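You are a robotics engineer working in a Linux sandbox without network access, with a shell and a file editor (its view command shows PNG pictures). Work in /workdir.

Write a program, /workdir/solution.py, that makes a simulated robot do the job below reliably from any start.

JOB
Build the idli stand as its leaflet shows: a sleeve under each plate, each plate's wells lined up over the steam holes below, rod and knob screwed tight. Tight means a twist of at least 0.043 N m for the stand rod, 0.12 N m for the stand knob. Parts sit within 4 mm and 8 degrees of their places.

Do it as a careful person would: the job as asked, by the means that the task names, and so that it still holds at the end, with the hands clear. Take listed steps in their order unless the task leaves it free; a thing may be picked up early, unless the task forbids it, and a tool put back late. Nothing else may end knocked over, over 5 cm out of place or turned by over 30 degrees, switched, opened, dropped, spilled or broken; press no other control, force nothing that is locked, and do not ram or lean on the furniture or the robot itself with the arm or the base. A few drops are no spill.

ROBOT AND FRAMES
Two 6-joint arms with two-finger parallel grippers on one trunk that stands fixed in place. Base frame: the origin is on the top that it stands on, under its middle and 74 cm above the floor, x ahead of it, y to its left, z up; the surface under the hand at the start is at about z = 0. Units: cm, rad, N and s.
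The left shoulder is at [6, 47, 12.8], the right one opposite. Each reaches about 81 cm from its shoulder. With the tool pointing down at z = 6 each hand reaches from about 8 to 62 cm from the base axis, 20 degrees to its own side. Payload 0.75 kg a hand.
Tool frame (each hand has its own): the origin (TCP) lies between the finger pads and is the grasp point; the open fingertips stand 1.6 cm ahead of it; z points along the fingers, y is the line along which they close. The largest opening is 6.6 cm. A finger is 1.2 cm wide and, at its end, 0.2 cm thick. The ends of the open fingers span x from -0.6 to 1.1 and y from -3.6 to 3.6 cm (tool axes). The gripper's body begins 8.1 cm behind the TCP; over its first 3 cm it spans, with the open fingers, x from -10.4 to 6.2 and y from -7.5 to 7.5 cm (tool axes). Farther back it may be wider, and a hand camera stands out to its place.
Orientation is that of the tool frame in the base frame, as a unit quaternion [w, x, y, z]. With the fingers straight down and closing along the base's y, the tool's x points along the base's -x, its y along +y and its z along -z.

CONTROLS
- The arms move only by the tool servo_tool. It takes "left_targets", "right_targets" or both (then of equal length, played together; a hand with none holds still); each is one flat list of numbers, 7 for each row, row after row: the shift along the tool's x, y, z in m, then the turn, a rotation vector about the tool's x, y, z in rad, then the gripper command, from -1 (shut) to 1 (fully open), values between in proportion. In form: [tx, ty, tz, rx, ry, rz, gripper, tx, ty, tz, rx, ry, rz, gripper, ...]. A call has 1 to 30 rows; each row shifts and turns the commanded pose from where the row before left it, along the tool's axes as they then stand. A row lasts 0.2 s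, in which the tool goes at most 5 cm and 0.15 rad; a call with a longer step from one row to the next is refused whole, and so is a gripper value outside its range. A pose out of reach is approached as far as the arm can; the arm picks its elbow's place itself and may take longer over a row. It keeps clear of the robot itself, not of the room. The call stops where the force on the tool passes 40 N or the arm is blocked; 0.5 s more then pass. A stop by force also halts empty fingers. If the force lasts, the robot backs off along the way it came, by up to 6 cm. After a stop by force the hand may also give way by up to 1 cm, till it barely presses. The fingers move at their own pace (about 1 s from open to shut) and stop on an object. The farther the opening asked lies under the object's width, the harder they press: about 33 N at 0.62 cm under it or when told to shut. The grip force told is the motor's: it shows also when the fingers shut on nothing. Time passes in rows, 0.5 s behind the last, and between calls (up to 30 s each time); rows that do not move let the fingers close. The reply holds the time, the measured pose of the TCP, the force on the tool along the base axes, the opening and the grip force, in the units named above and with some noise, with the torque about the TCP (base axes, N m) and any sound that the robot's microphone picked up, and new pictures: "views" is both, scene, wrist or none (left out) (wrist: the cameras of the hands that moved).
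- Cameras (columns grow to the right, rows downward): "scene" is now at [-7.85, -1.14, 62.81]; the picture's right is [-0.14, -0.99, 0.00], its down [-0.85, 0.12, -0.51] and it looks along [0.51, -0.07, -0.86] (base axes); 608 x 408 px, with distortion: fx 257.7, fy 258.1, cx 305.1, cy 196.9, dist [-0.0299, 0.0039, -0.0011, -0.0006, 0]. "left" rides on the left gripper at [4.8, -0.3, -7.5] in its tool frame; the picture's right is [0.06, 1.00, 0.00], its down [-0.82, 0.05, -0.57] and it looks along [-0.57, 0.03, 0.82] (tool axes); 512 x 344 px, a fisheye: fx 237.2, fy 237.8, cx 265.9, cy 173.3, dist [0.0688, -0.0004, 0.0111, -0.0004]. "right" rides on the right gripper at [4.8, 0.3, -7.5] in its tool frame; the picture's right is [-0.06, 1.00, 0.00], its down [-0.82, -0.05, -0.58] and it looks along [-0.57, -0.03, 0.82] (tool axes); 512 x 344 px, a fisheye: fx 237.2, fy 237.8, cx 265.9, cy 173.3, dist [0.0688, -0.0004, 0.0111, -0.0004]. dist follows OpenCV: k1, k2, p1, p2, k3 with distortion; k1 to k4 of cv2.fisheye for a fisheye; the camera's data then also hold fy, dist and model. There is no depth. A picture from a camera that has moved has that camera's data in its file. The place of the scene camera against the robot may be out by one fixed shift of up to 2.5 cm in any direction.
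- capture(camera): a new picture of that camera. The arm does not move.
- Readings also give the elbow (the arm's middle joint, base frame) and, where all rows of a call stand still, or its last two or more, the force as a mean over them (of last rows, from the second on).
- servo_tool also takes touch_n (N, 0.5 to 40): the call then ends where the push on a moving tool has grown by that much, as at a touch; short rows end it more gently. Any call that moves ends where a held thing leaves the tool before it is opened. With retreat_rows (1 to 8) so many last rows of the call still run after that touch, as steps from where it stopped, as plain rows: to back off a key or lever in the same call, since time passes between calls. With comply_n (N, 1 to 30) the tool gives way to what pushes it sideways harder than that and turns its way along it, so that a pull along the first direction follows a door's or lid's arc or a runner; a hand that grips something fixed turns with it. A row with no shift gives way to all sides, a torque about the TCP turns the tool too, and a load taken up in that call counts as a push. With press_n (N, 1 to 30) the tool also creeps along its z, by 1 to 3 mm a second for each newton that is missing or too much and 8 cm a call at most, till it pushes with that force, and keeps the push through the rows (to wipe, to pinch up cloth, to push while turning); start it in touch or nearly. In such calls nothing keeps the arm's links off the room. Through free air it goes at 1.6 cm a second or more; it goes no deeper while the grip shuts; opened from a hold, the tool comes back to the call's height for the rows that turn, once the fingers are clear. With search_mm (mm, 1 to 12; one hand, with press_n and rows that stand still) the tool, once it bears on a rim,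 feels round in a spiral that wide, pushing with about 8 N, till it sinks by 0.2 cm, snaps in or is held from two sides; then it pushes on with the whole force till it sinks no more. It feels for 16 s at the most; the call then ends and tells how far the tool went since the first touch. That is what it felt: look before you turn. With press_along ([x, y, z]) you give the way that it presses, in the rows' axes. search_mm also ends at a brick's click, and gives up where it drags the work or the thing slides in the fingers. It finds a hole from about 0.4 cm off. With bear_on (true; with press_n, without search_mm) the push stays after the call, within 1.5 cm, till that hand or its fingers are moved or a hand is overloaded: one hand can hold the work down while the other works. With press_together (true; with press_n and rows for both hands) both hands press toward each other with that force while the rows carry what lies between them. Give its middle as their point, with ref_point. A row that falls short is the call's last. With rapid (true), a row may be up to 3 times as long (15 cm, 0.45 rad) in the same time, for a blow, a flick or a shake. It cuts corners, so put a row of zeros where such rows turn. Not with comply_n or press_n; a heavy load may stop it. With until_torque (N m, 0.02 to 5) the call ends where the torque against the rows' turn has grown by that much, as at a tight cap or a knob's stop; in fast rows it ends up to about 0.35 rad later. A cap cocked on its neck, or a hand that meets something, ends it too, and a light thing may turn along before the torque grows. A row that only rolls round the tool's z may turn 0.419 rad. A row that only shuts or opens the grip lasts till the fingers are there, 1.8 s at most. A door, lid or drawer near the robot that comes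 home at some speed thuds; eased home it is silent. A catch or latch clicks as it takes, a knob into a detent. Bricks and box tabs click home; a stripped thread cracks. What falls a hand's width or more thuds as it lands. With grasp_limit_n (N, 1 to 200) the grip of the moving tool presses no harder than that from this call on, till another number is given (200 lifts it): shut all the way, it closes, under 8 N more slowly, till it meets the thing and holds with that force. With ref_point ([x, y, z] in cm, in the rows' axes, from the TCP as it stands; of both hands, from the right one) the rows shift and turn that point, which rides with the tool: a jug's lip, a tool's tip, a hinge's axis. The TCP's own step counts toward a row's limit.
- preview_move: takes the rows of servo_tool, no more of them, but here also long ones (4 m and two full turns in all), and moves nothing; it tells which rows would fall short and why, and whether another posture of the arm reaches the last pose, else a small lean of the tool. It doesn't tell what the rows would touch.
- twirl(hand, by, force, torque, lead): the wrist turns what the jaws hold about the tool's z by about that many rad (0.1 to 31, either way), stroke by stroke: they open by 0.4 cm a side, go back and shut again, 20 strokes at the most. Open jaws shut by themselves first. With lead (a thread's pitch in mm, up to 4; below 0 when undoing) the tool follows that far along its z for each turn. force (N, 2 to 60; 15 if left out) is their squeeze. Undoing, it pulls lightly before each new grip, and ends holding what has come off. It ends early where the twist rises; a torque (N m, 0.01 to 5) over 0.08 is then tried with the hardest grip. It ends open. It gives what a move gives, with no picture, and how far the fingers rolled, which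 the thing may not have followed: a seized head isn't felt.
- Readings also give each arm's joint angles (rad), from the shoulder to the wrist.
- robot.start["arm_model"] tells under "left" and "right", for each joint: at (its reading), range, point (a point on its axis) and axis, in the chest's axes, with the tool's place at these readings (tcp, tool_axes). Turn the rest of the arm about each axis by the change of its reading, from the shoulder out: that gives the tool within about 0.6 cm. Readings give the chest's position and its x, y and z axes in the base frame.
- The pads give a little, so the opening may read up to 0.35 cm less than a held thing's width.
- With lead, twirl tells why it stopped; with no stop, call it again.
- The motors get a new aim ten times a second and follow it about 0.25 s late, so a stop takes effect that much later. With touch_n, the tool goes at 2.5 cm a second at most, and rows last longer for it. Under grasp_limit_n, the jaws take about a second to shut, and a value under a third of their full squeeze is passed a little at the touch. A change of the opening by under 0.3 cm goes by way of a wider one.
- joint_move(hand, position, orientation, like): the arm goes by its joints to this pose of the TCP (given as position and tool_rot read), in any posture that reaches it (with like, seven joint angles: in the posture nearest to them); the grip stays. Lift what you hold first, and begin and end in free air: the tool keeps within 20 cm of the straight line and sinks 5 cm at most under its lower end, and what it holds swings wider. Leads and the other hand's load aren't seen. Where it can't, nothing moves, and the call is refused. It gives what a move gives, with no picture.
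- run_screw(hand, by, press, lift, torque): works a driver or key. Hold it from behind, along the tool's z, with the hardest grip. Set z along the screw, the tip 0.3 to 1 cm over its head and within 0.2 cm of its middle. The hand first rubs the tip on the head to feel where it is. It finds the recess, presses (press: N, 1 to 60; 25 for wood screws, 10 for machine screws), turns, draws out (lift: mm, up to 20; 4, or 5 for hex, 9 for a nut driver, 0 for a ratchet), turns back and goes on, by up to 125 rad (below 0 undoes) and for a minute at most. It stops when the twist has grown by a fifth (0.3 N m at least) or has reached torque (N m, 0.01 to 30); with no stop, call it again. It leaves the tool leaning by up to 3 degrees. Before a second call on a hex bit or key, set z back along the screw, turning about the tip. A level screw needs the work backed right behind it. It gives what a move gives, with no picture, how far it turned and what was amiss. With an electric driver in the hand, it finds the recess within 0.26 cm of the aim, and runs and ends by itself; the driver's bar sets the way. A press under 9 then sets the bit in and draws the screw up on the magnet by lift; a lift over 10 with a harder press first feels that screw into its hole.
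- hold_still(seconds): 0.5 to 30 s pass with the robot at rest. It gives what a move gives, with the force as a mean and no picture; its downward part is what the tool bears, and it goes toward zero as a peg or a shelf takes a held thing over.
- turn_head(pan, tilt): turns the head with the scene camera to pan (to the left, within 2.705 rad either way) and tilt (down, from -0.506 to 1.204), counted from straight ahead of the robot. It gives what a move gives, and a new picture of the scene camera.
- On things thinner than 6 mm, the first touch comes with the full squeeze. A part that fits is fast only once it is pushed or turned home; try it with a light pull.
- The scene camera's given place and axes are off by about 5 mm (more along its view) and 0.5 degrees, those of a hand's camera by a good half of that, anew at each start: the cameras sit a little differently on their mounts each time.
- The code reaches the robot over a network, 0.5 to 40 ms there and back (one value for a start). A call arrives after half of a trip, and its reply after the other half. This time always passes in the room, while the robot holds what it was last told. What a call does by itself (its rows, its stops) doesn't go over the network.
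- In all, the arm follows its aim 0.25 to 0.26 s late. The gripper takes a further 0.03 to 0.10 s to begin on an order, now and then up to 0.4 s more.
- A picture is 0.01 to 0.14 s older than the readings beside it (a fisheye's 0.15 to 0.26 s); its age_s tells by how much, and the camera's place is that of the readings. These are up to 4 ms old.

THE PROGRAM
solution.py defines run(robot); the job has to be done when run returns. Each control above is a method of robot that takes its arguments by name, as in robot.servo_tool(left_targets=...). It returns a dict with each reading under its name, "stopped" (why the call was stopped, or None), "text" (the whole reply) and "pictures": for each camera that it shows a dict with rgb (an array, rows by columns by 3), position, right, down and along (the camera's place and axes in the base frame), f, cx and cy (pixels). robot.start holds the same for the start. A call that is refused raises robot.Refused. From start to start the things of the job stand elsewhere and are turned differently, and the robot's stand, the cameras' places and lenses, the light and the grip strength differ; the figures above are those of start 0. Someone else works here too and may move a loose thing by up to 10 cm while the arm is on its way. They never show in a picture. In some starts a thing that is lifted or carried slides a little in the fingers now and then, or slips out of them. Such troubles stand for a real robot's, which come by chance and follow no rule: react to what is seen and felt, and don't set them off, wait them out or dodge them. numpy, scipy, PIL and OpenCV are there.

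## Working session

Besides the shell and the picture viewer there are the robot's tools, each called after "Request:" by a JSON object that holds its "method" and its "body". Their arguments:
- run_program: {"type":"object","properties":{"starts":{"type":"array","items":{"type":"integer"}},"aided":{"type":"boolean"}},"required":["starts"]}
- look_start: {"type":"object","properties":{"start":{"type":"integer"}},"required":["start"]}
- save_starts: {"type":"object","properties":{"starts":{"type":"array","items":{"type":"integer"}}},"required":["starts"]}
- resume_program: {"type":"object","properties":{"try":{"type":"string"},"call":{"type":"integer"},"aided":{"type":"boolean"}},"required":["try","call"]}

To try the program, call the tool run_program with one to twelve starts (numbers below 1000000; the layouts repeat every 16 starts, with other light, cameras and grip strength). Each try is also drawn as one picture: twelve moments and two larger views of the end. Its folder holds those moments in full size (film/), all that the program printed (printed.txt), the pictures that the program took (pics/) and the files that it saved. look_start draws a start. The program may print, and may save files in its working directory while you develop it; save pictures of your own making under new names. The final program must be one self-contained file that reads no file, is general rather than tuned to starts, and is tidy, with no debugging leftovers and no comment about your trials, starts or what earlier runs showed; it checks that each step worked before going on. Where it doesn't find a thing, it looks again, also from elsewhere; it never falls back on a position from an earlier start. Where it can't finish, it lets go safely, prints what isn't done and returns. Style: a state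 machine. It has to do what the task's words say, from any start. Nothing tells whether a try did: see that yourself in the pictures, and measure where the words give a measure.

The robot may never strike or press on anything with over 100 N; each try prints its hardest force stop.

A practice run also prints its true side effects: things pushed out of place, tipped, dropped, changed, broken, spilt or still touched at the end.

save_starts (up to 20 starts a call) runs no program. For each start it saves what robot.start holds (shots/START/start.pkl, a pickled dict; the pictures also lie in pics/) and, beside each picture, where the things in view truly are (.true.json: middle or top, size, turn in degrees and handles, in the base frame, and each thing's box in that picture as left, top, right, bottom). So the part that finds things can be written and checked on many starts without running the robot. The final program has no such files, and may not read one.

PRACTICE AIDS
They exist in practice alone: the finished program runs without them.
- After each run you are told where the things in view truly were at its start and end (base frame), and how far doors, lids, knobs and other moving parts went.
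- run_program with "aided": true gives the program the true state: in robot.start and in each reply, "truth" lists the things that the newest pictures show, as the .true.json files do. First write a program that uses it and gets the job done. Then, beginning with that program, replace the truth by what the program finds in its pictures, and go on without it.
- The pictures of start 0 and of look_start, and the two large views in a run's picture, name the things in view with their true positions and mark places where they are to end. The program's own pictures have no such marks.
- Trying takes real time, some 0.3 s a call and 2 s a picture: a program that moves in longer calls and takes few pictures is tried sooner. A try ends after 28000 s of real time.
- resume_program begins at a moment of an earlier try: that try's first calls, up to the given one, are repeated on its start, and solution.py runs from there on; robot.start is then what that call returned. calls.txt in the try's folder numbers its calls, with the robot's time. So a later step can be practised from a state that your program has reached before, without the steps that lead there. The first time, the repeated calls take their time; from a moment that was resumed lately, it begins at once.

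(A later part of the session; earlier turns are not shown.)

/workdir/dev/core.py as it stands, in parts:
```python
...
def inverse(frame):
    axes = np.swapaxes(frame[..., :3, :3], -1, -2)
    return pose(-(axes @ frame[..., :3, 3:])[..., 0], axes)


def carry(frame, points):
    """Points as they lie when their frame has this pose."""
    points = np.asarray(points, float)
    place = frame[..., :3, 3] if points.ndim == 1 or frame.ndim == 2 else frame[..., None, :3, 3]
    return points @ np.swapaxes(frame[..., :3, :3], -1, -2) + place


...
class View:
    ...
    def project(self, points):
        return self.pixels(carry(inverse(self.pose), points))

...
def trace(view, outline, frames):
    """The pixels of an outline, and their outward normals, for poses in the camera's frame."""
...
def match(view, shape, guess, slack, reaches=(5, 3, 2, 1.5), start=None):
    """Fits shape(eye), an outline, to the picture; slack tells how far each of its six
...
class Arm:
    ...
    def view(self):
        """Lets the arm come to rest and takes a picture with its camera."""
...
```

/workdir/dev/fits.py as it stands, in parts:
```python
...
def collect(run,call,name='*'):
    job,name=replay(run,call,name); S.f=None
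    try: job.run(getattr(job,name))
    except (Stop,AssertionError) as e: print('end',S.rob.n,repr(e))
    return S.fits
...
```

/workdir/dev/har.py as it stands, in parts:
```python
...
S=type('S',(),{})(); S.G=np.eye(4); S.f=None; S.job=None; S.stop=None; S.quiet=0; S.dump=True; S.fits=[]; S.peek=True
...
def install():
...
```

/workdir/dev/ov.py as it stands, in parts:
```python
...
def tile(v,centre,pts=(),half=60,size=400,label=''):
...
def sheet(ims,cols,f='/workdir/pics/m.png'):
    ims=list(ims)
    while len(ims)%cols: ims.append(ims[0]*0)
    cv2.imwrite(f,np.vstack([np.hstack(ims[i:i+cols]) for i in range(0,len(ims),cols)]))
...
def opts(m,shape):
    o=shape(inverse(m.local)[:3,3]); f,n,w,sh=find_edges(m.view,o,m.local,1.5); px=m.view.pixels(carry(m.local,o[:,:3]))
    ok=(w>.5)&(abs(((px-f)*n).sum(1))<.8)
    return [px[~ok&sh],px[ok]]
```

View /workdir/runs/031_start0/film.png

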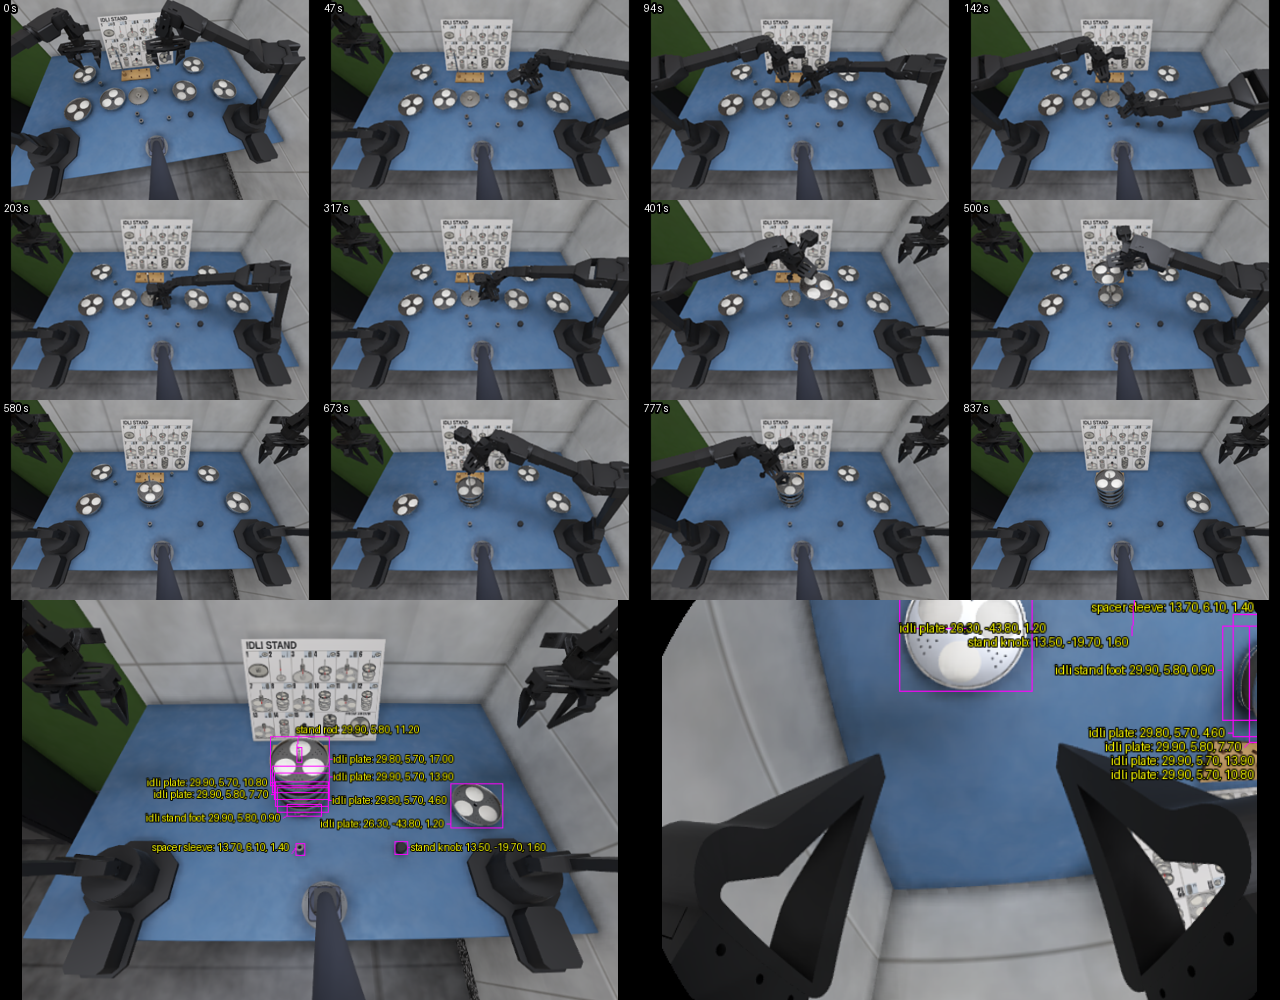

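```bash
cd /workdir; grep -v "slide\|solve\|== choose\|== plan\|roll" runs/031_start0/trace.txt | cut -c1-170 | sed -n 1,150p
```

```text
   0 real start 1798046335.2516158
   0 == clear_view n=0 left t=0 real=0
   3 == map_table n=0 left t=6 real=10
   4 == calibrate n=0 left t=6 real=13
  30 gauge [-0.25 -0.23  0.01]
  30 == survey n=0 left t=64 real=96
  32   loose pppppprsksssss foot [29.63  6.62] | true [29.8, 6.6, 0.9] err [ 0.11  0.08 -0.01] yaw -90.0 tilt 0
  32    left rod [45.8  14.45 11.54] az-45 t18
  32 == pick n=0 left t=65 real=100
  34     seek <genexpr> q0.42 s1.00 d[-0.24  0.06  0.2 ] r[-0.  -0.1  0. ]
  37     seek <genexpr> q0.92 s1.00 d[ 0.   -0.02 -0.21] r[-0.1 -0.   0. ]
  40     seek <genexpr> q0.70 s1.00 d[-0.2  -0.24 -0.13] r[ 0. -0. -0.]
  40     intersect [45.46 14.38 22.13] miss 0.02 moved [-0.35 -0.07  0.04] | true [46.0, 14.4, 11.6] err [-0.22 -0.04 -0.02] yaw -91.0 tilt 1
  40     pinpoint the top of the rod [45.46 14.38 22.13] 
  47     seek look q0.72 s1.00 d[-0.08 -0.02  0.01] r[-0.3 -1.5  0.1]
  47     held rod [45.81 14.31 18.38] tilt 2.4 yaw -60.2 w 0.69 | true [46.1, 14.4, 18.7] err [ 0.04 -0.11 -0.32] yaw -91.0 tilt 2
  47 == bring_rod n=0 left t=86 real=134
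  47     seat az-74 t16 fall 0.0
  49     seek look q0.93 s1.00 d[0.06 0.04 0.02] r[ 0.1 -0.4  0. ]
  49     held rod [29.73  6.73 15.99] tilt 0.5 yaw -90.1 w 0.69 | true [29.9, 6.9, 16.4] err [ 0.12 -0.11 -0.41] yaw -120.0 tilt 0
  52     seek match_tip q0.44 s0.98 d[-0.41  0.48 -0.05] r[ 0.2 -0.   0. ]
  52 TROUBLE the foot is not where it was
  52 == recover n=0 left t=94 real=151
  53     seek look q0.86 s1.00 d[-0.01  0.04  0.06] r[ 0.3  1.1 -0. ]
  53     held rod [29.61  6.7  13.71] tilt 1.6 yaw -90.4 w 0.69 | true [29.8, 6.8, 14.1] err [ 0.1  -0.03 -0.39] yaw -121.0 tilt 1
  54 == survey n=0 left t=96 real=155
  57   loose ppppppsskssss foot [29.63  6.62] | true [29.8, 6.6, 0.9] err [ 0.11  0.08 -0.01] yaw -90.0 tilt 0
  57 == bring_rod n=0 left t=103 real=170
  57     seat az-74 t17 fall 0.0
  59     seek look q0.95 s1.00 d[-0.   -0.01  0.02] r[ 0.  -1.1 -0. ]
  59     held rod [29.75  6.39 16.14] tilt 1.1 yaw -90.2 w 0.69 | true [29.9, 6.6, 16.6] err [ 0.14 -0.15 -0.46] yaw -120.0 tilt 1
  62     seek match_tip q0.45 s0.97 d[-0.43  0.51 -0.03] r[ 0.2 -0.   0. ]
  62 TROUBLE the foot is not where it was
  62 == recover n=0 left t=115 real=193
  63     seek look q0.90 s1.00 d[0.02 0.01 0.03] r[ 0.  0. -0.]
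  63     held rod [29.51  6.75 13.68] tilt 0.8 yaw -90.1 w 0.69 | true [29.7, 6.9, 14.2] err [ 0.1  -0.08 -0.52] yaw -120.0 tilt 1
  64 == survey n=0 left t=117 real=197
  67   loose ppppppsksssss foot [29.63  6.62] | true [29.8, 6.6, 0.9] err [ 0.11  0.08 -0.01] yaw -90.0 tilt 0
  67 == bring_rod n=0 left t=124 real=212
  67     seat az-74 t16 fall 0.0
  69     seek look q0.94 s1.00 d[ 0.02 -0.    0.02] r[ 0.  -0.2 -0. ]
  69     held rod [29.53  6.34 16.38] tilt 0.2 yaw -89.9 w 0.69 | true [29.7, 6.5, 16.9] err [ 0.12 -0.09 -0.52] yaw -120.0 tilt 1
  72     seek match_tip q0.65 s0.97 d[-0.17  0.09  0.12] r[0.2 0.1 0. ]
  72     seek match_tip q0.68 s1.00 d[-0.04  0.    0.54] r[ 0.  0. -0.]
  76     seek match_tip q0.73 s0.98 d[-0.1   0.01  0.12] r[ 0.1 -0.2  0. ]
  76     seek match_tip q0.58 s1.00 d[-0.07 -0.17  0.39] r[-0.  0.  0.]
  76     intersect [29.54  7.15  3.24] miss 0.10 moved [-0.06  0.36  0.19] | true [29.8, 7.0, 13.9] err [ 0.03  0.21 -0.11] yaw -120.0 tilt 2
  76 TROUBLE the tip of the rod is not where it was
  76 == recover n=0 left t=142 real=243
  77     seek look q0.92 s1.00 d[-0.01  0.    0.04] r[ 0.   0.1 -0. ]
  77     held rod [29.58  6.78 13.31] tilt 0.7 yaw -90.1 w 0.69 | true [29.8, 7.0, 13.9] err [ 0.07 -0.15 -0.59] yaw -120.0 tilt 2
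  78 == survey n=0 left t=144 real=247
  81   loose ppppppsssksss foot [29.63  6.62] | true [29.8, 6.6, 0.9] err [ 0.11  0.08 -0.01] yaw -90.0 tilt 0
  81 == bring_rod n=0 left t=150 real=261
  81     seat az-74 t16 fall 0.0
  83     seek look q0.93 s1.00 d[0.03 0.   0.01] r[ 0.  -0.2 -0. ]
  83     held rod [29.55  6.24 16.24] tilt 0.2 yaw -90.3 w 0.69 | true [29.7, 6.4, 16.8] err [ 0.13 -0.09 -0.56] yaw -121.0 tilt 1
  86     seek match_tip q0.65 s0.98 d[-0.15  0.07  0.14] r[ 0.2  0.1 -0. ]
  86     seek match_tip q0.63 s1.00 d[-0.03  0.01  0.42] r[ 0.  0. -0.]
  91     seek match_tip q0.75 s0.97 d[-0.08  0.01  0.14] r[ 0.  -0.3  0. ]
  91     seek match_tip q0.51 s1.00 d[-0.05 -0.17  0.47] r[-0.  0.  0.]
  91     intersect [29.67  6.87  3.71] miss 0.06 moved [-0.06  0.29  0.4 ] | true [29.9, 6.8, 14.5] err [ 0.06  0.13 -0.24] yaw -120.0 tilt 1
  91     pinpoint the tip of the rod [29.67  6.87  3.71] 
  91 == insert_rod n=0 left t=169 real=293
 102     seek match_tip q0.74 s0.92 d[ 0.2  -0.1   0.19] r[ 0.1 -0.2 -0. ]
 102     seek match_tip q0.59 s1.00 d[-0.05 -0.13 -0.04] r[ 0. -0. -0.]
 105     let go
 105 == survey n=1 left t=185 real=322
 108   loose ppppppsksssss foot [29.63  6.62] | true [30.1, 6.5, 0.9] err [-0.19  0.18 -0.01] yaw -93.0 tilt 0
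 108 == hold_foot n=1 left t=191 real=333
 110     seek inspect q0.79 s0.92 d[ 0.14 -0.01 -0.  ] r[0.1 0.1 0. ]
 110     inspect foot [29.76  6.6   0.56] | true [30.1, 6.5, 0.9] err [-0.05  0.17 -0.34] yaw -93.0 tilt 0
 112     seek inspect q0.75 s0.80 d[-0.01 -0.01 -0.01] r[0.  0.1 0. ]
 112     inspect foot [29.76  6.6   0.55] | true [30.1, 6.5, 0.9] err [-0.06  0.16 -0.35] yaw -93.0 tilt 0
 115 == screw_rod n=1 left t=202 real=352
 117     seek <genexpr> q0.53 s1.00 d[-0.   -0.02  0.38] r[-0. -0. -0.]
 120     seek <genexpr> q0.86 s1.00 d[ 0.29 -0.21  0.23] r[ 0.  0. -0.]
 120     intersect [29.98  6.3  22.41] miss 0.02 moved [ 0.22 -0.3   0.11] | true [30.2, 6.4, 11.8] err [ 0.06 -0.04  0.06] yaw -122.0 tilt 0
 120     pinpoint the top of the rod [29.98  6.3  22.41] 
 171     let go
 171 == check_rod n=1 left t=310 real=606
 173     seek <genexpr> q0.85 s1.00 d[ 0.08 -0.02  0.18] r[0. 0. 0.]
 175     seek <genexpr> q0.71 s1.00 d[-0.02  0.02  0.17] r[-0.  0. -0.]
 175     intersect [30.02  6.23 21.8 ] miss 0.01 moved [ 0.04 -0.07  0.1 ] | true [30.2, 6.3, 11.2] err [ 0.1  -0.01  0.05] yaw -125.0 tilt 0
 175     pinpoint the top of the rod [30.02  6.23 21.8 ] 
 175 == survey n=1 left t=314 real=615
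 178   loose ppppppsssksss foot [30.02  6.23] | true [30.2, 6.3, 0.9] err [ 0.1  -0.01 -0.01] yaw -95.0 tilt 0
 178    right sleeve [30.7  -3.32  1.4 ] az105 t35
 178 == pick n=1 right t=321 real=627
 180     inspect sleeve [30.63 -3.05  1.31] | true [30.9, -3.2, 1.4] err [-0.04  0.21 -0.09] yaw -56.0 tilt 0
 182     inspect sleeve [30.62 -3.02  1.31] | true [30.9, -3.2, 1.4] err [-0.04  0.24 -0.09] yaw -56.0 tilt 0
 187     seek look q0.81 s0.66 d[-0.09 -0.   -0.02] r[ 0.1 -1.1 -0. ]
 187     held sleeve [30.9  -3.02  8.5 ] tilt 1.8 yaw 29.5 w 1.93 | true [31.2, -3.3, 8.6] err [-0.07  0.34 -0.1 ] yaw -56.0 tilt 0
 187 == aim n=1 right t=335 real=650
 187     seat az60 t34 fall 8.0
 189     seek look q0.73 s0.66 d[ 0.02  0.01 -0.02] r[ 0.1 -0.2 -0.1]
 189     held sleeve [36.05  4.25 24.49] tilt 0.5 yaw -15.4 w 1.93 | true [36.3, 4.0, 24.6] err [ 0.02  0.28 -0.11] yaw -101.0 tilt 1
 189     seek <genexpr> q0.73 s1.00 d[-0.15  0.02  0.12] r[ 0. -0. -0.]
 192     seek look q0.67 s0.66 d[ 0.01  0.   -0.02] r[ 0.1 -0.1 -0.1]
 192     held sleeve [26.41 10.3  23.96] tilt 0.7 yaw -15.1 w 1.93 | true [26.7, 10.2, 24.0] err [ 0.01  0.18 -0.04] yaw -101.0 tilt 2
 192     seek <genexpr> q0.65 s1.00 d[-0.03  0.18 -0.03] r[ 0.1  0.  -0. ]
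 192     intersect [29.85  6.36 21.75] miss 0.02 moved [-0.16  0.13  0.05] | true [30.2, 6.3, 11.2] err [-0.06  0.12  0.  ] yaw -125.0 tilt 0
 192     pinpoint the top of the rod [29.85  6.36 21.75] 
 192 == thread n=1 right t=341 real=663
 198     seek look q0.73 s0.66 d[ 0.01 -0.   -0.  ] r[ 0.2 -0.  -0.1]
 198     held sleeve [29.88  6.28 23.63] tilt 0.1 yaw -14.9 w 1.93 | true [30.1, 6.1, 23.7] err [ 0.06  0.24 -0.07] yaw -100.0 tilt 2
 200     seek look q0.72 s0.66 d[ 0.01  0.01 -0.01] r[-0.1  0.1  0. ]
 200     held sleeve [29.85  6.3  22.33] tilt 0.4 yaw -15.1 w 1.93 | true [30.1, 6.2, 22.4] err [ 0.04  0.17 -0.07] yaw -101.0 tilt 1
 200 == lower n=1 right t=349 real=682
 203 == release n=1 right t=354 real=692
 205     let go
 205 == check n=2 right t=356 real=695
 207     seek find_seated q0.61 s1.00 d[ 0.14 -0.23 -0.03] r[-0. -0.  0.]
 207 == survey n=2 right t=359 real=701
 210   loose ppppppssskss foot [29.85  6.36] | true [30.1, 6.1, 0.9] err [ 0.04  0.32 -0.01] yaw -94.0 tilt 0
 210    left plate [28.86 20.89  1.17] az-90 t30
 210 == pick n=2 left t=363 real=709
 212     seek inspect q0.87 s0.92 d[ 0.01 -0.07  0.  ] r[-0.1  0.  -0. ]
 212     inspect plate [28.86 20.82  1.18] | true [29.2, 21.0, 1.2] err [ 0.03 -0.11 -0.02] yaw -90.0 tilt 0
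 214     seek inspect q0.89 s0.86 d[ 0.    0.03 -0.01] r[ 0.  -0.1  0. ]
 214     inspect plate [28.86 20.85  1.17] | true [29.2, 21.0, 1.2] err [ 0.03 -0.08 -0.03] yaw -90.0 tilt 0
 219     seek look q0.43 s0.71 d[0.33 0.02 0.21] r[ 2.6 -0.8  8.7]
 219 TROUBLE the plate is not in the fingers
 219 == recover n=2 left t=376 real=733
 219 == survey n=2 left t=376 real=733
 222   loose ppppppssskss foot [29.85  6.36] | true [30.1, 6.1, 0.9] err [ 0.04  0.32 -0.01] yaw -94.0 tilt 0
 222    left plate [31.42 22.45  1.2 ] az-105 t30
 222 == pick n=2 left t=381 real=742
 224     seek inspect q0.79 s0.93 d[-0.01 -0.03 -0.01] r[ 0.1  0.  -0.3]
 224     inspect plate [31.46 22.45  1.19] | true [31.8, 22.6, 1.2] err [ 0.03 -0.1  -0.01] yaw -104.0 tilt 0
 226     seek inspect q0.85 s0.86 d[-0.01  0.03 -0.01] r[0.1 0.1 0.1]
 226     inspect plate [31.44 22.43  1.19] | true [31.8, 22.6, 1.2] err [ 0.01 -0.11 -0.01] yaw -104.0 tilt 0
 231     seek look q0.67 s0.69 d[ 0.07 -0.06  0.  ] r[ 3.1 -0.7  9.5]
 231     held plate [32.08 23.87  7.83] tilt 2.5 yaw 126.3 w 0.15 | true [32.5, 23.9, 7.9] err [-0.04  0.02 -0.07] yaw -115.0 tilt 2
 231 == aim n=2 left t=394 real=767
 231     seat az-82 t29 fall 0.0
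 234     seek look q0.86 s0.69 d[-0.13  0.07  0.05] r[0.4 0.3 1.1]
 234     held plate [20.27  8.46 23.16] tilt 0.9 yaw 149.4 w 0.15 | true [20.4, 8.7, 23.1] err [ 0.16 -0.12  0.06] yaw -91.0 tilt 1
 234     seek <genexpr> q0.51 s0.86 d[-0.02 -0.01  0.3 ] r[ 0. -0.  0.]
 237     seek look q0.87 s0.69 d[0. 0. 0.] r[0. 0. 0.]
 237     held plate [21.76 -6.07 23.05] tilt 0.7 yaw 188.9 w 0.15 | true [21.9, -5.9, 23.0] err [ 0.08 -0.06  0.05] yaw -51.0 tilt 1
 237     seek <genexpr> q0.77 s1.00 d[ 0.09 -0.28  0.04] r[-0. -0. -0.]
 237     intersect [29.93  6.07 21.78] miss 0.02 moved [ 0.08 -0.28  0.08] | true [30.1, 6.1, 11.2] err [0.11 0.04 0.03] yaw -125.0 tilt 0
 237     pinpoint the top of the rod [29.93  6.07 21.78] 
 237 == thread n=2 left t=402 real=786
 246     seek look q0.86 s0.69 d[ 0.    0.   -0.01] r[-0.1 -0.1  0. ]
 246     held plate [29.93  6.01 22.53] tilt 0.5 yaw 150.1 w 0.15 | true [30.1, 6.1, 22.5] err [ 0.11 -0.03  0.03] yaw -90.0 tilt 0
 248     seek look q0.87 s0.69 d[ 0. -0. -0.] r[ 0. -0.  0.]
 248     held plate [30.03  6.14 20.63] tilt 0.1 yaw 149.9 w 0.15 | true [30.2, 6.2, 20.6] err [0.12 0.   0.03] yaw -90.0 tilt 0
 248 == lower n=2 left t=415 real=814
```

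```bash
cd /workdir; awk '$1>=248' runs/031_start0/trace.txt | grep -v "slide\|solve\|== choose\|== plan\|roll\|pinpoint\|let go\|== release\|seek inspect\|held\|inspect\|== lower\|== survey\|seek look q0.[6-9]\|genexpr> q0.[6-9]" | cut -c1-175
```

```text
 253 == check n=3 left t=423 real=833
 255     plates [([29.79, 5.99, 3.44], 'yaw 30.2 q0.95', '| true [30.0, 6.1, 4.6] err [ 0.07 -0.04  0.04] yaw -90.0 tilt 0')]
 257     plates [([29.68, 5.99, 3.43], 'yaw 30.3 q0.83', '| true [30.0, 6.1, 4.6] err [-0.04 -0.05  0.03] yaw -90.0 tilt 0')]
 257   loose pppppskssss foot [29.93  6.07] | true [30.1, 6.1, 0.9] err [ 0.11  0.04 -0.01] yaw -94.0 tilt 0
 257    right sleeve [17.56  7.69  1.4 ] az45 t35
 257 == pick n=3 right t=429 real=848
 266 == aim n=3 right t=442 real=873
 266     seat az45 t37 fall 4.0
 272     intersect [29.78  6.17 21.72] miss 0.01 moved [-0.15  0.09  0.02] | true [30.1, 6.1, 11.2] err [-0.04  0.13 -0.03] yaw -125.0 tilt 0
 272 == thread n=3 right t=449 real=892
 288 == check n=4 right t=468 real=940
 290     seek find_seated q0.60 s1.00 d[ 0.08  0.02 -0.13] r[ 0. -0.  0.]
 293     plates [([29.61, 5.89, 3.43], 'yaw 30.4 q0.75', '| true [29.9, 6.0, 4.6] err [-0.01 -0.05  0.03] yaw -90.0 tilt 0')]
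 293   loose pppppsskss foot [29.78  6.17] | true [30.0, 6.0, 0.9] err [ 0.06  0.23 -0.01] yaw -94.0 tilt 0
 293    right plate [ 28.57 -20.22   1.21] az105 t30
 293 == pick n=4 right t=474 real=953
 302 == aim n=4 right t=487 real=980
 302     seat az16 t30 fall 0.0
 305     seek <genexpr> q0.52 s1.00 d[ 0.01 -0.04 -0.16] r[-0. -0.  0.]
 307     intersect [29.69  6.02 21.68] miss 0.01 moved [-0.09 -0.14 -0.02] | true [30.0, 6.0, 11.2] err [-0.03  0.09 -0.07] yaw -125.0 tilt 0
 307 == thread n=4 right t=494 real=998
 320 == check n=5 right t=510 real=1034
 322     plates [([29.7, 6.05, 6.52], 'yaw 90.2 q0.92', '| true [30.1, 6.1, 7.7] err [-0.11  0.02  0.02] yaw -150.0 tilt 0')]
 324     plates [([29.71, 5.93, 6.58], 'yaw 90.3 q0.89', '| true [30.1, 6.1, 7.7] err [-0.1  -0.1   0.08] yaw -150.0 tilt 0')]
 324   loose ppppsskss foot [29.69  6.02] | true [30.0, 6.0, 0.9] err [-0.03  0.09 -0.01] yaw -94.0 tilt 0
 324    right sleeve [13.15 -8.36  1.4 ] az135 t35
 324 == pick n=5 right t=516 real=1046
 333 == aim n=5 right t=530 real=1067
 333     seat az60 t35 fall 1.6
 339     intersect [29.7   6.07 21.71] miss 0.02 moved [0.01 0.05 0.01] | true [30.0, 6.0, 11.2] err [-0.02  0.14 -0.04] yaw -125.0 tilt 0
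 339 == thread n=5 right t=539 real=1085
 354 == check n=6 right t=556 real=1143
 356     seek find_seated q0.52 s1.00 d[ 0.07 -0.06 -0.12] r[ 0. -0. -0.]
 358     plates [([29.63, 5.78, 6.55], 'yaw 89.9 q0.83', '| true [30.0, 5.9, 7.7] err [-0.09 -0.05  0.05] yaw -150.0 tilt 0')]
 358   loose ppppskss foot [29.7   6.07] | true [29.9, 5.9, 0.9] err [ 0.08  0.24 -0.01] yaw -95.0 tilt 0
 358    left plate [24.85 39.21  1.18] az-105 t30
 358 == pick n=6 left t=561 real=1156
 367     seek look q0.42 s0.72 d[ 0.2  -0.07 -0.19] r[ 2.3 -1.1  9.2]
 367 TROUBLE the plate is not in the fingers
 367 == recover n=6 left t=575 real=1186
 370     plates [([29.63, 5.78, 6.55], 'yaw 89.9 q0.83', '| true [30.0, 5.9, 7.7] err [-0.09 -0.06  0.05] yaw -150.0 tilt 0')]
 370   loose ppppskss foot [29.7   6.07] | true [29.9, 5.9, 0.9] err [ 0.08  0.24 -0.01] yaw -95.0 tilt 0
 370    left plate [25.36 40.66  1.19] az-90 t30
 370 == pick n=6 left t=580 real=1197
 379     seek look q0.11 s0.69 d[ 0.45 -0.08  0.05] r[ 0.4 -0.2  3.7]
 379 TROUBLE the plate is not in the fingers
 379 == recover n=6 left t=593 real=1226
 382     plates [([29.63, 5.78, 6.54], 'yaw 89.9 q0.83', '| true [30.0, 5.9, 7.7] err [-0.09 -0.05  0.04] yaw -150.0 tilt 0')]
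 382   loose ppppskss foot [29.7   6.07] | true [29.9, 5.9, 0.9] err [ 0.08  0.24 -0.01] yaw -95.0 tilt 0
 382    left plate [49.49 39.52  1.23] az-45 t30
 382 == pick n=6 left t=597 real=1237
 391 == aim n=6 left t=609 real=1265
 391     seat az-15 t30 fall 0.0
 396     intersect [29.7   5.82 21.79] miss 0.03 moved [ 0.01 -0.25  0.09] | true [29.9, 5.9, 11.2] err [ 0.08 -0.01  0.04] yaw -125.0 tilt 0
 396 == thread n=6 left t=617 real=1287
 409 == check n=7 left t=633 real=1333
 411     plates [([29.76, 5.66, 9.66], 'yaw 29.9 q0.93', '| true [30.0, 5.8, 10.8] err [ 0.04 -0.08  0.06] yaw 30.0 tilt 0')]
 414     plates [([29.69, 5.65, 9.58], 'yaw 30.1 q0.90', '| true [30.0, 5.8, 10.8] err [-0.03 -0.09 -0.02] yaw 30.0 tilt 0')]
 414   loose pppskss foot [29.7   5.82] | true [29.9, 5.9, 0.9] err [ 0.08 -0.01 -0.01] yaw -95.0 tilt 0
 414    right sleeve [47.63 -6.97  1.4 ] az75 t35
 414 == pick n=7 right t=639 real=1349
 425 == aim n=7 right t=655 real=1382
 425     seat az60 t35 fall 1.6
 430     intersect [29.59  5.88 21.73] miss 0.02 moved [-0.11  0.06  0.03] | true [29.9, 5.9, 11.2] err [-0.03  0.05 -0.02] yaw -125.0 tilt 0
 430 == thread n=7 right t=661 real=1398
 450 == check n=8 right t=684 real=1471
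 452     seek find_seated q0.50 s1.00 d[ 0.05 -0.01 -0.17] r[ 0.  0. -0.]
 455     plates [([29.57, 5.55, 9.62], 'yaw 30.2 q0.84', '| true [29.9, 5.7, 10.8] err [-0.05 -0.09  0.02] yaw 30.0 tilt 0')]
 455   loose pppkss foot [29.59  5.88] | true [29.9, 5.8, 0.9] err [-0.03  0.15 -0.01] yaw -94.0 tilt 0
 455    left plate [25.05 42.38  1.21] az-90 t30
 455 == pick n=8 left t=690 real=1486
 464 == aim n=8 left t=703 real=1516
 464     seat az-75 t30 fall 0.0
 467     seek <genexpr> q0.52 s1.00 d[-0.04 -0.02  0.23] r[-0.  0.  0.]
 470     intersect [29.67  5.67 21.76] miss 0.01 moved [ 0.08 -0.22  0.06] | true [29.9, 5.8, 11.2] err [ 0.06 -0.07  0.01] yaw -125.0 tilt 0
 470 == thread n=8 left t=712 real=1542
 486 == check n=9 left t=731 real=1593
 488     plates [([29.65, 5.53, 12.75], 'yaw 90.5 q0.87', '| true [29.9, 5.7, 13.9] err [ 0.04 -0.1   0.05] yaw -30.0 tilt 0')]
 491     plates []
 491   loose ppkss foot [29.67  5.67] | true [29.9, 5.8, 0.9] err [ 0.06 -0.07 -0.01] yaw -94.0 tilt 0
 491    left sleeve [40.49 28.69  1.42] az-90 t35
 491 == pick n=9 left t=738 real=1611
 500 == aim n=9 left t=752 real=1642
 500     seat az-60 t33 fall 0.8
 502     seek <genexpr> q0.58 s1.00 d[ 0.01 -0.02  0.07] r[-0.  0. -0.]
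 505     intersect [29.68  5.66 21.76] miss 0.02 moved [ 0.01 -0.01  0.06] | true [29.9, 5.8, 11.2] err [ 0.07 -0.08  0.01] yaw -125.0 tilt 0
 505 == thread n=9 left t=759 real=1662
 521 == check n=10 left t=776 real=1721
 523     seek find_seated q0.56 s1.00 d[ 0.02 -0.01 -0.1 ] r[-0.  0. -0.]
 526     plates []
 526   loose ppks foot [29.68  5.66] | true [29.9, 5.8, 0.9] err [ 0.07 -0.08 -0.01] yaw -94.0 tilt 0
 526    right plate [ 48.16 -31.11   1.17] az-30 t30
 526 == pick n=10 right t=782 real=1736
 535     seek look q0.28 s0.75 d[ 0.09 -0.09  0.15] r[ 2.9  3.6 -2.9]
 535 TROUBLE the plate is not in the fingers
 535 == recover n=10 right t=794 real=1764
 538     plates []
 538   loose ppks foot [29.68  5.66] | true [29.9, 5.8, 0.9] err [ 0.07 -0.08 -0.01] yaw -94.0 tilt 0
 538    right plate [ 46.89 -30.89   1.2 ] az-30 t30
 538 == pick n=10 right t=797 real=1773
 547 == aim n=10 right t=808 real=1801
 547     seat az15 t30 fall 0.0
 552     intersect [29.53  5.75 21.74] miss 0.06 moved [-0.16  0.09  0.04] | true [29.9, 5.8, 11.2] err [-0.09  0.01 -0.01] yaw -125.0 tilt 0
 552 == thread n=10 right t=817 real=1826
 565 == check n=11 right t=831 real=1879
 567     plates [([29.4, 5.68, 15.78], 'yaw 30.0 q0.88', '| true [29.8, 5.7, 17.0] err [-0.12  0.05 -0.02] yaw 150.0 tilt 0')]
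```

```bash
cd /workdir && cat > dev/prof.py <<'E'
import sys,re,collections,glob
for run in sys.argv[1:]:
  for d in sorted(glob.glob(f'/workdir/runs/{run}*')):
    L=[(m[2],int(m[1]),float(m[3]),float(m[4])) for m in (re.match(r'\s*(\d+) == (\w+) .* t=(\d+) real=(\d+)',l) for l in open(d+'/trace.txt')) if m]
    A=collections.defaultdict(lambda:[0,0,0,0])
    for a,b in zip(L,L[1:]):
        x=A[a[0]]; x[0]+=1; x[1]+=b[1]-a[1]; x[2]+=b[2]-a[2]; x[3]+=b[3]-a[3]
    print(d[-12:],' '.join(f'{k}:{v[0]}x {v[1]}c {v[2]:.0f}/{v[3]:.0f}s;' for k,v in A.items() if v[3]>3))
E
python3 dev/prof.py 031; grep roll runs/031_start0/trace.txt | cut -c1-200; cat dev/fits.py
```

```text
s/031_start0 clear_view:1x 3c 6/10s; calibrate:1x 26c 58/83s; survey:19x 53c 86/188s; plan:15x 0c 0/5s; pick:15x 143c 206/416s; bring_rod:4x 29c 57/103s; recover:7x 6c 6/12s; insert_rod:1x 14c 16/29s; hold_foot:1x 7c 11/19s; screw_rod:1x 56c 108/254s; check_rod:1x 4c 4/9s; aim:10x 54c 76/196s; thread:10x 101c 109/288s; lower:10x 30c 44/151s; release:10x 20c 24/64s; check:10x 20c 23/56s;
 133     roll 5.4 {} False None q6 2.69 M [0.09, 0.12, -0.03] F [1.8, -2.3, 1.6] [29.96  6.19 20.28] 0.69
 137     roll 5.4 {} False None q6 2.70 M [0.13, -0.01, 0.02] F [-0.2, 0.8, 0.0] [29.89  6.19 20.23] 0.69
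 141     roll 5.4 {} False None q6 2.70 M [-0.12, -0.07, -0.02] F [-0.8, 0.7, 0.3] [29.93  6.19 20.1 ] 0.69
 145     roll 5.4 {} False None q6 2.70 M [0.04, 0.01, 0.01] F [1.0, -0.7, 0.2] [29.87  6.18 19.96] 0.69
 149     roll 5.4 {} False None q6 2.69 M [0.02, 0.13, -0.03] F [0.6, -2.5, -0.2] [29.96  6.12 19.79] 0.7
 153     roll 5.4 {} False None q6 2.70 M [0.0, 0.04, -0.01] F [0.6, 0.0, 2.9] [30.    6.15 19.72] 0.7
 158     roll 5.4 {'rate': 0.1, 'until_torque': 0.06} False None q6 2.69 M [-0.01, 0.03, 0.04] F [1.2, -2.6, 1.7] [30.01  6.17 19.61] 0.69
 162     roll 5.4 {'rate': 0.1, 'until_torque': 0.06} True stopped in row 5 (left hand): the torque grew by the amount asked; the commanded pose is now the measured one q6 -2.30 M [-0.07, -0.08, -0.04
 166     roll 1.0 {'rate': 0.1} False None q6 -1.72 M [0.04, 0.1, 0.13] F [1.0, -1.5, -0.1] [30.02  6.25 19.68] 0.69
 168     roll 1.7 {} False None q6 -0.00 M [0.03, 0.01, -0.03] F [0.6, -1.2, 0.4] [30.04  6.21 19.67] 3.49
"fits.py RUN CALL STATE who [first] : replay and draw the fits"
import sys; sys.path.insert(0,'/workdir/dev')
from har import *
from ov import tile,sheet,opts
def collect(run,call,name='*'):
    job,name=replay(run,call,name); S.f=None
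    try: job.run(getattr(job,name))
    except (Stop,AssertionError) as e: print('end',S.rob.n,repr(e))
    return S.fits
if __name__=='__main__':
    install(); F=collect(int(sys.argv[1]),int(sys.argv[2]),sys.argv[3]); ims=[]
    for n,who,r,shape in F:
        if who in sys.argv[4].split(','):
            o=shape(inverse(r.local)[:3,3]); P=carry(r.pose,o[:,:3]); px=r.view.project(P); half=max(30,.62*np.ptp(px,axis=0).max())
            ims.append(tile(r.view,(P.max(0)+P.min(0))/2,opts(r,shape),half,270,f'{n} {who} {r.quality:.2f}'))
    k=int(sys.argv[5]) if len(sys.argv)>5 else 0; print(len(ims)); sheet(ims[k:k+18],6)
```

```bash
cd /workdir && OMP_NUM_THREADS=1 python3 - <<'E'
import sys; sys.path.insert(0,'/workdir/dev')
from fits import *
install(); S.stop=lambda j,n:n=='hold_foot'
F=collect(31,47,'bring_rod'); ims=[]
for n,who,r,shape in F:
    if who=='match_tip':
        o=shape(inverse(r.local)[:3,3]); P=carry(r.pose,o[:,:3]); px=r.view.project(P); half=max(30,.62*np.ptp(px,axis=0).max())
        ims.append(tile(r.view,(P.max(0)+P.min(0))/2,opts(r,shape),half,400,f'{n} {who} {r.quality:.2f}'))
sheet(ims[:12],4)
E
awk '$1>=425 && $1<=450' runs/031_start0/trace.txt | grep "slide\|==" | cut -c1-120
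```

```text
bring_rod: the foot is not where it was
bring_rod: the foot is not where it was
bring_rod: the tip of the rod is not where it was
end 108 Stop()
 425 == choose n=7 right t=655 real=1382
 425 == aim n=7 right t=655 real=1382
 430 == thread n=7 right t=661 real=1398
 433     slide r z 26.7 miss [-0.07 -0.06 -0.01] [ 0.2 -0.2  0.1] F [2.5, 4.4, 1.4]
 434     slide r z 25.3 miss [ 0.11 -0.14  0.19] [ 0.1 -0.2  0. ] F [3.6, 5.5, 1.1]
 435     slide r z 24.3 miss [0.08 0.05 0.28] [ 0.4 -0.1  0.1] F [2.1, 4.8, 1.1]
 436     slide r z 26.7 miss [-0.19  0.19  0.09] [ 0.  -0.   0.2] F [-1.5, -3.9, -1.7]
 437     slide r z 25.3 miss [ 0.13 -0.15 -0.08] [-0.2  0.1 -0.4] F [2.4, 5.4, 1.7]
 438     slide r z 24.3 miss [-0.05  0.06 -0.02] [0.  0.2 0.2] F [2.8, 4.7, 1.6]
 440     slide r z 26.7 miss [ 0.1   0.05 -0.07] [ 0.3 -0.1 -0.3] F [-1.8, -4.4, -3.1]
 441     slide r z 25.3 miss [ 0.01 -0.09 -0.09] [-0.5  0.   0.2] F [2.9, 5.3, 2.0]
 442     slide r z 24.3 miss [-0.02  0.03  0.16] [-0.  0. -0.] F [2.9, 4.2, 1.8]
 444     slide r z 22.9 miss [ 0.07 -0.01  0.1 ] [ 0.4 -0.2 -0.2] F [2.7, 5.0, 0.5]
 445 == lower n=7 right t=677 real=1443
 446     slide r z 21.5 miss [ 0.01  0.05 -0.05] [ 0.3 -0.3  0.4] F [1.2, 2.1, 1.8]
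 447     slide r z 16.0 miss [ 0.01  0.01 -0.18] [ 0.2 -0.2 -0.2] F [1.6, 1.4, 0.9]
 448     slide r z 14.8 miss [ 0.   -0.    0.01] [0.3 0.  0.2] F [1.0, 1.8, 2.2]
 448 == release n=7 right t=681 real=1465
 450     slide r z 19.6 miss [-0.13 -0.14  0.11] [ 0.4 -0.   0. ] F [1.9, 4.2, -0.7]
 450 == check n=8 right t=684 real=1471
```

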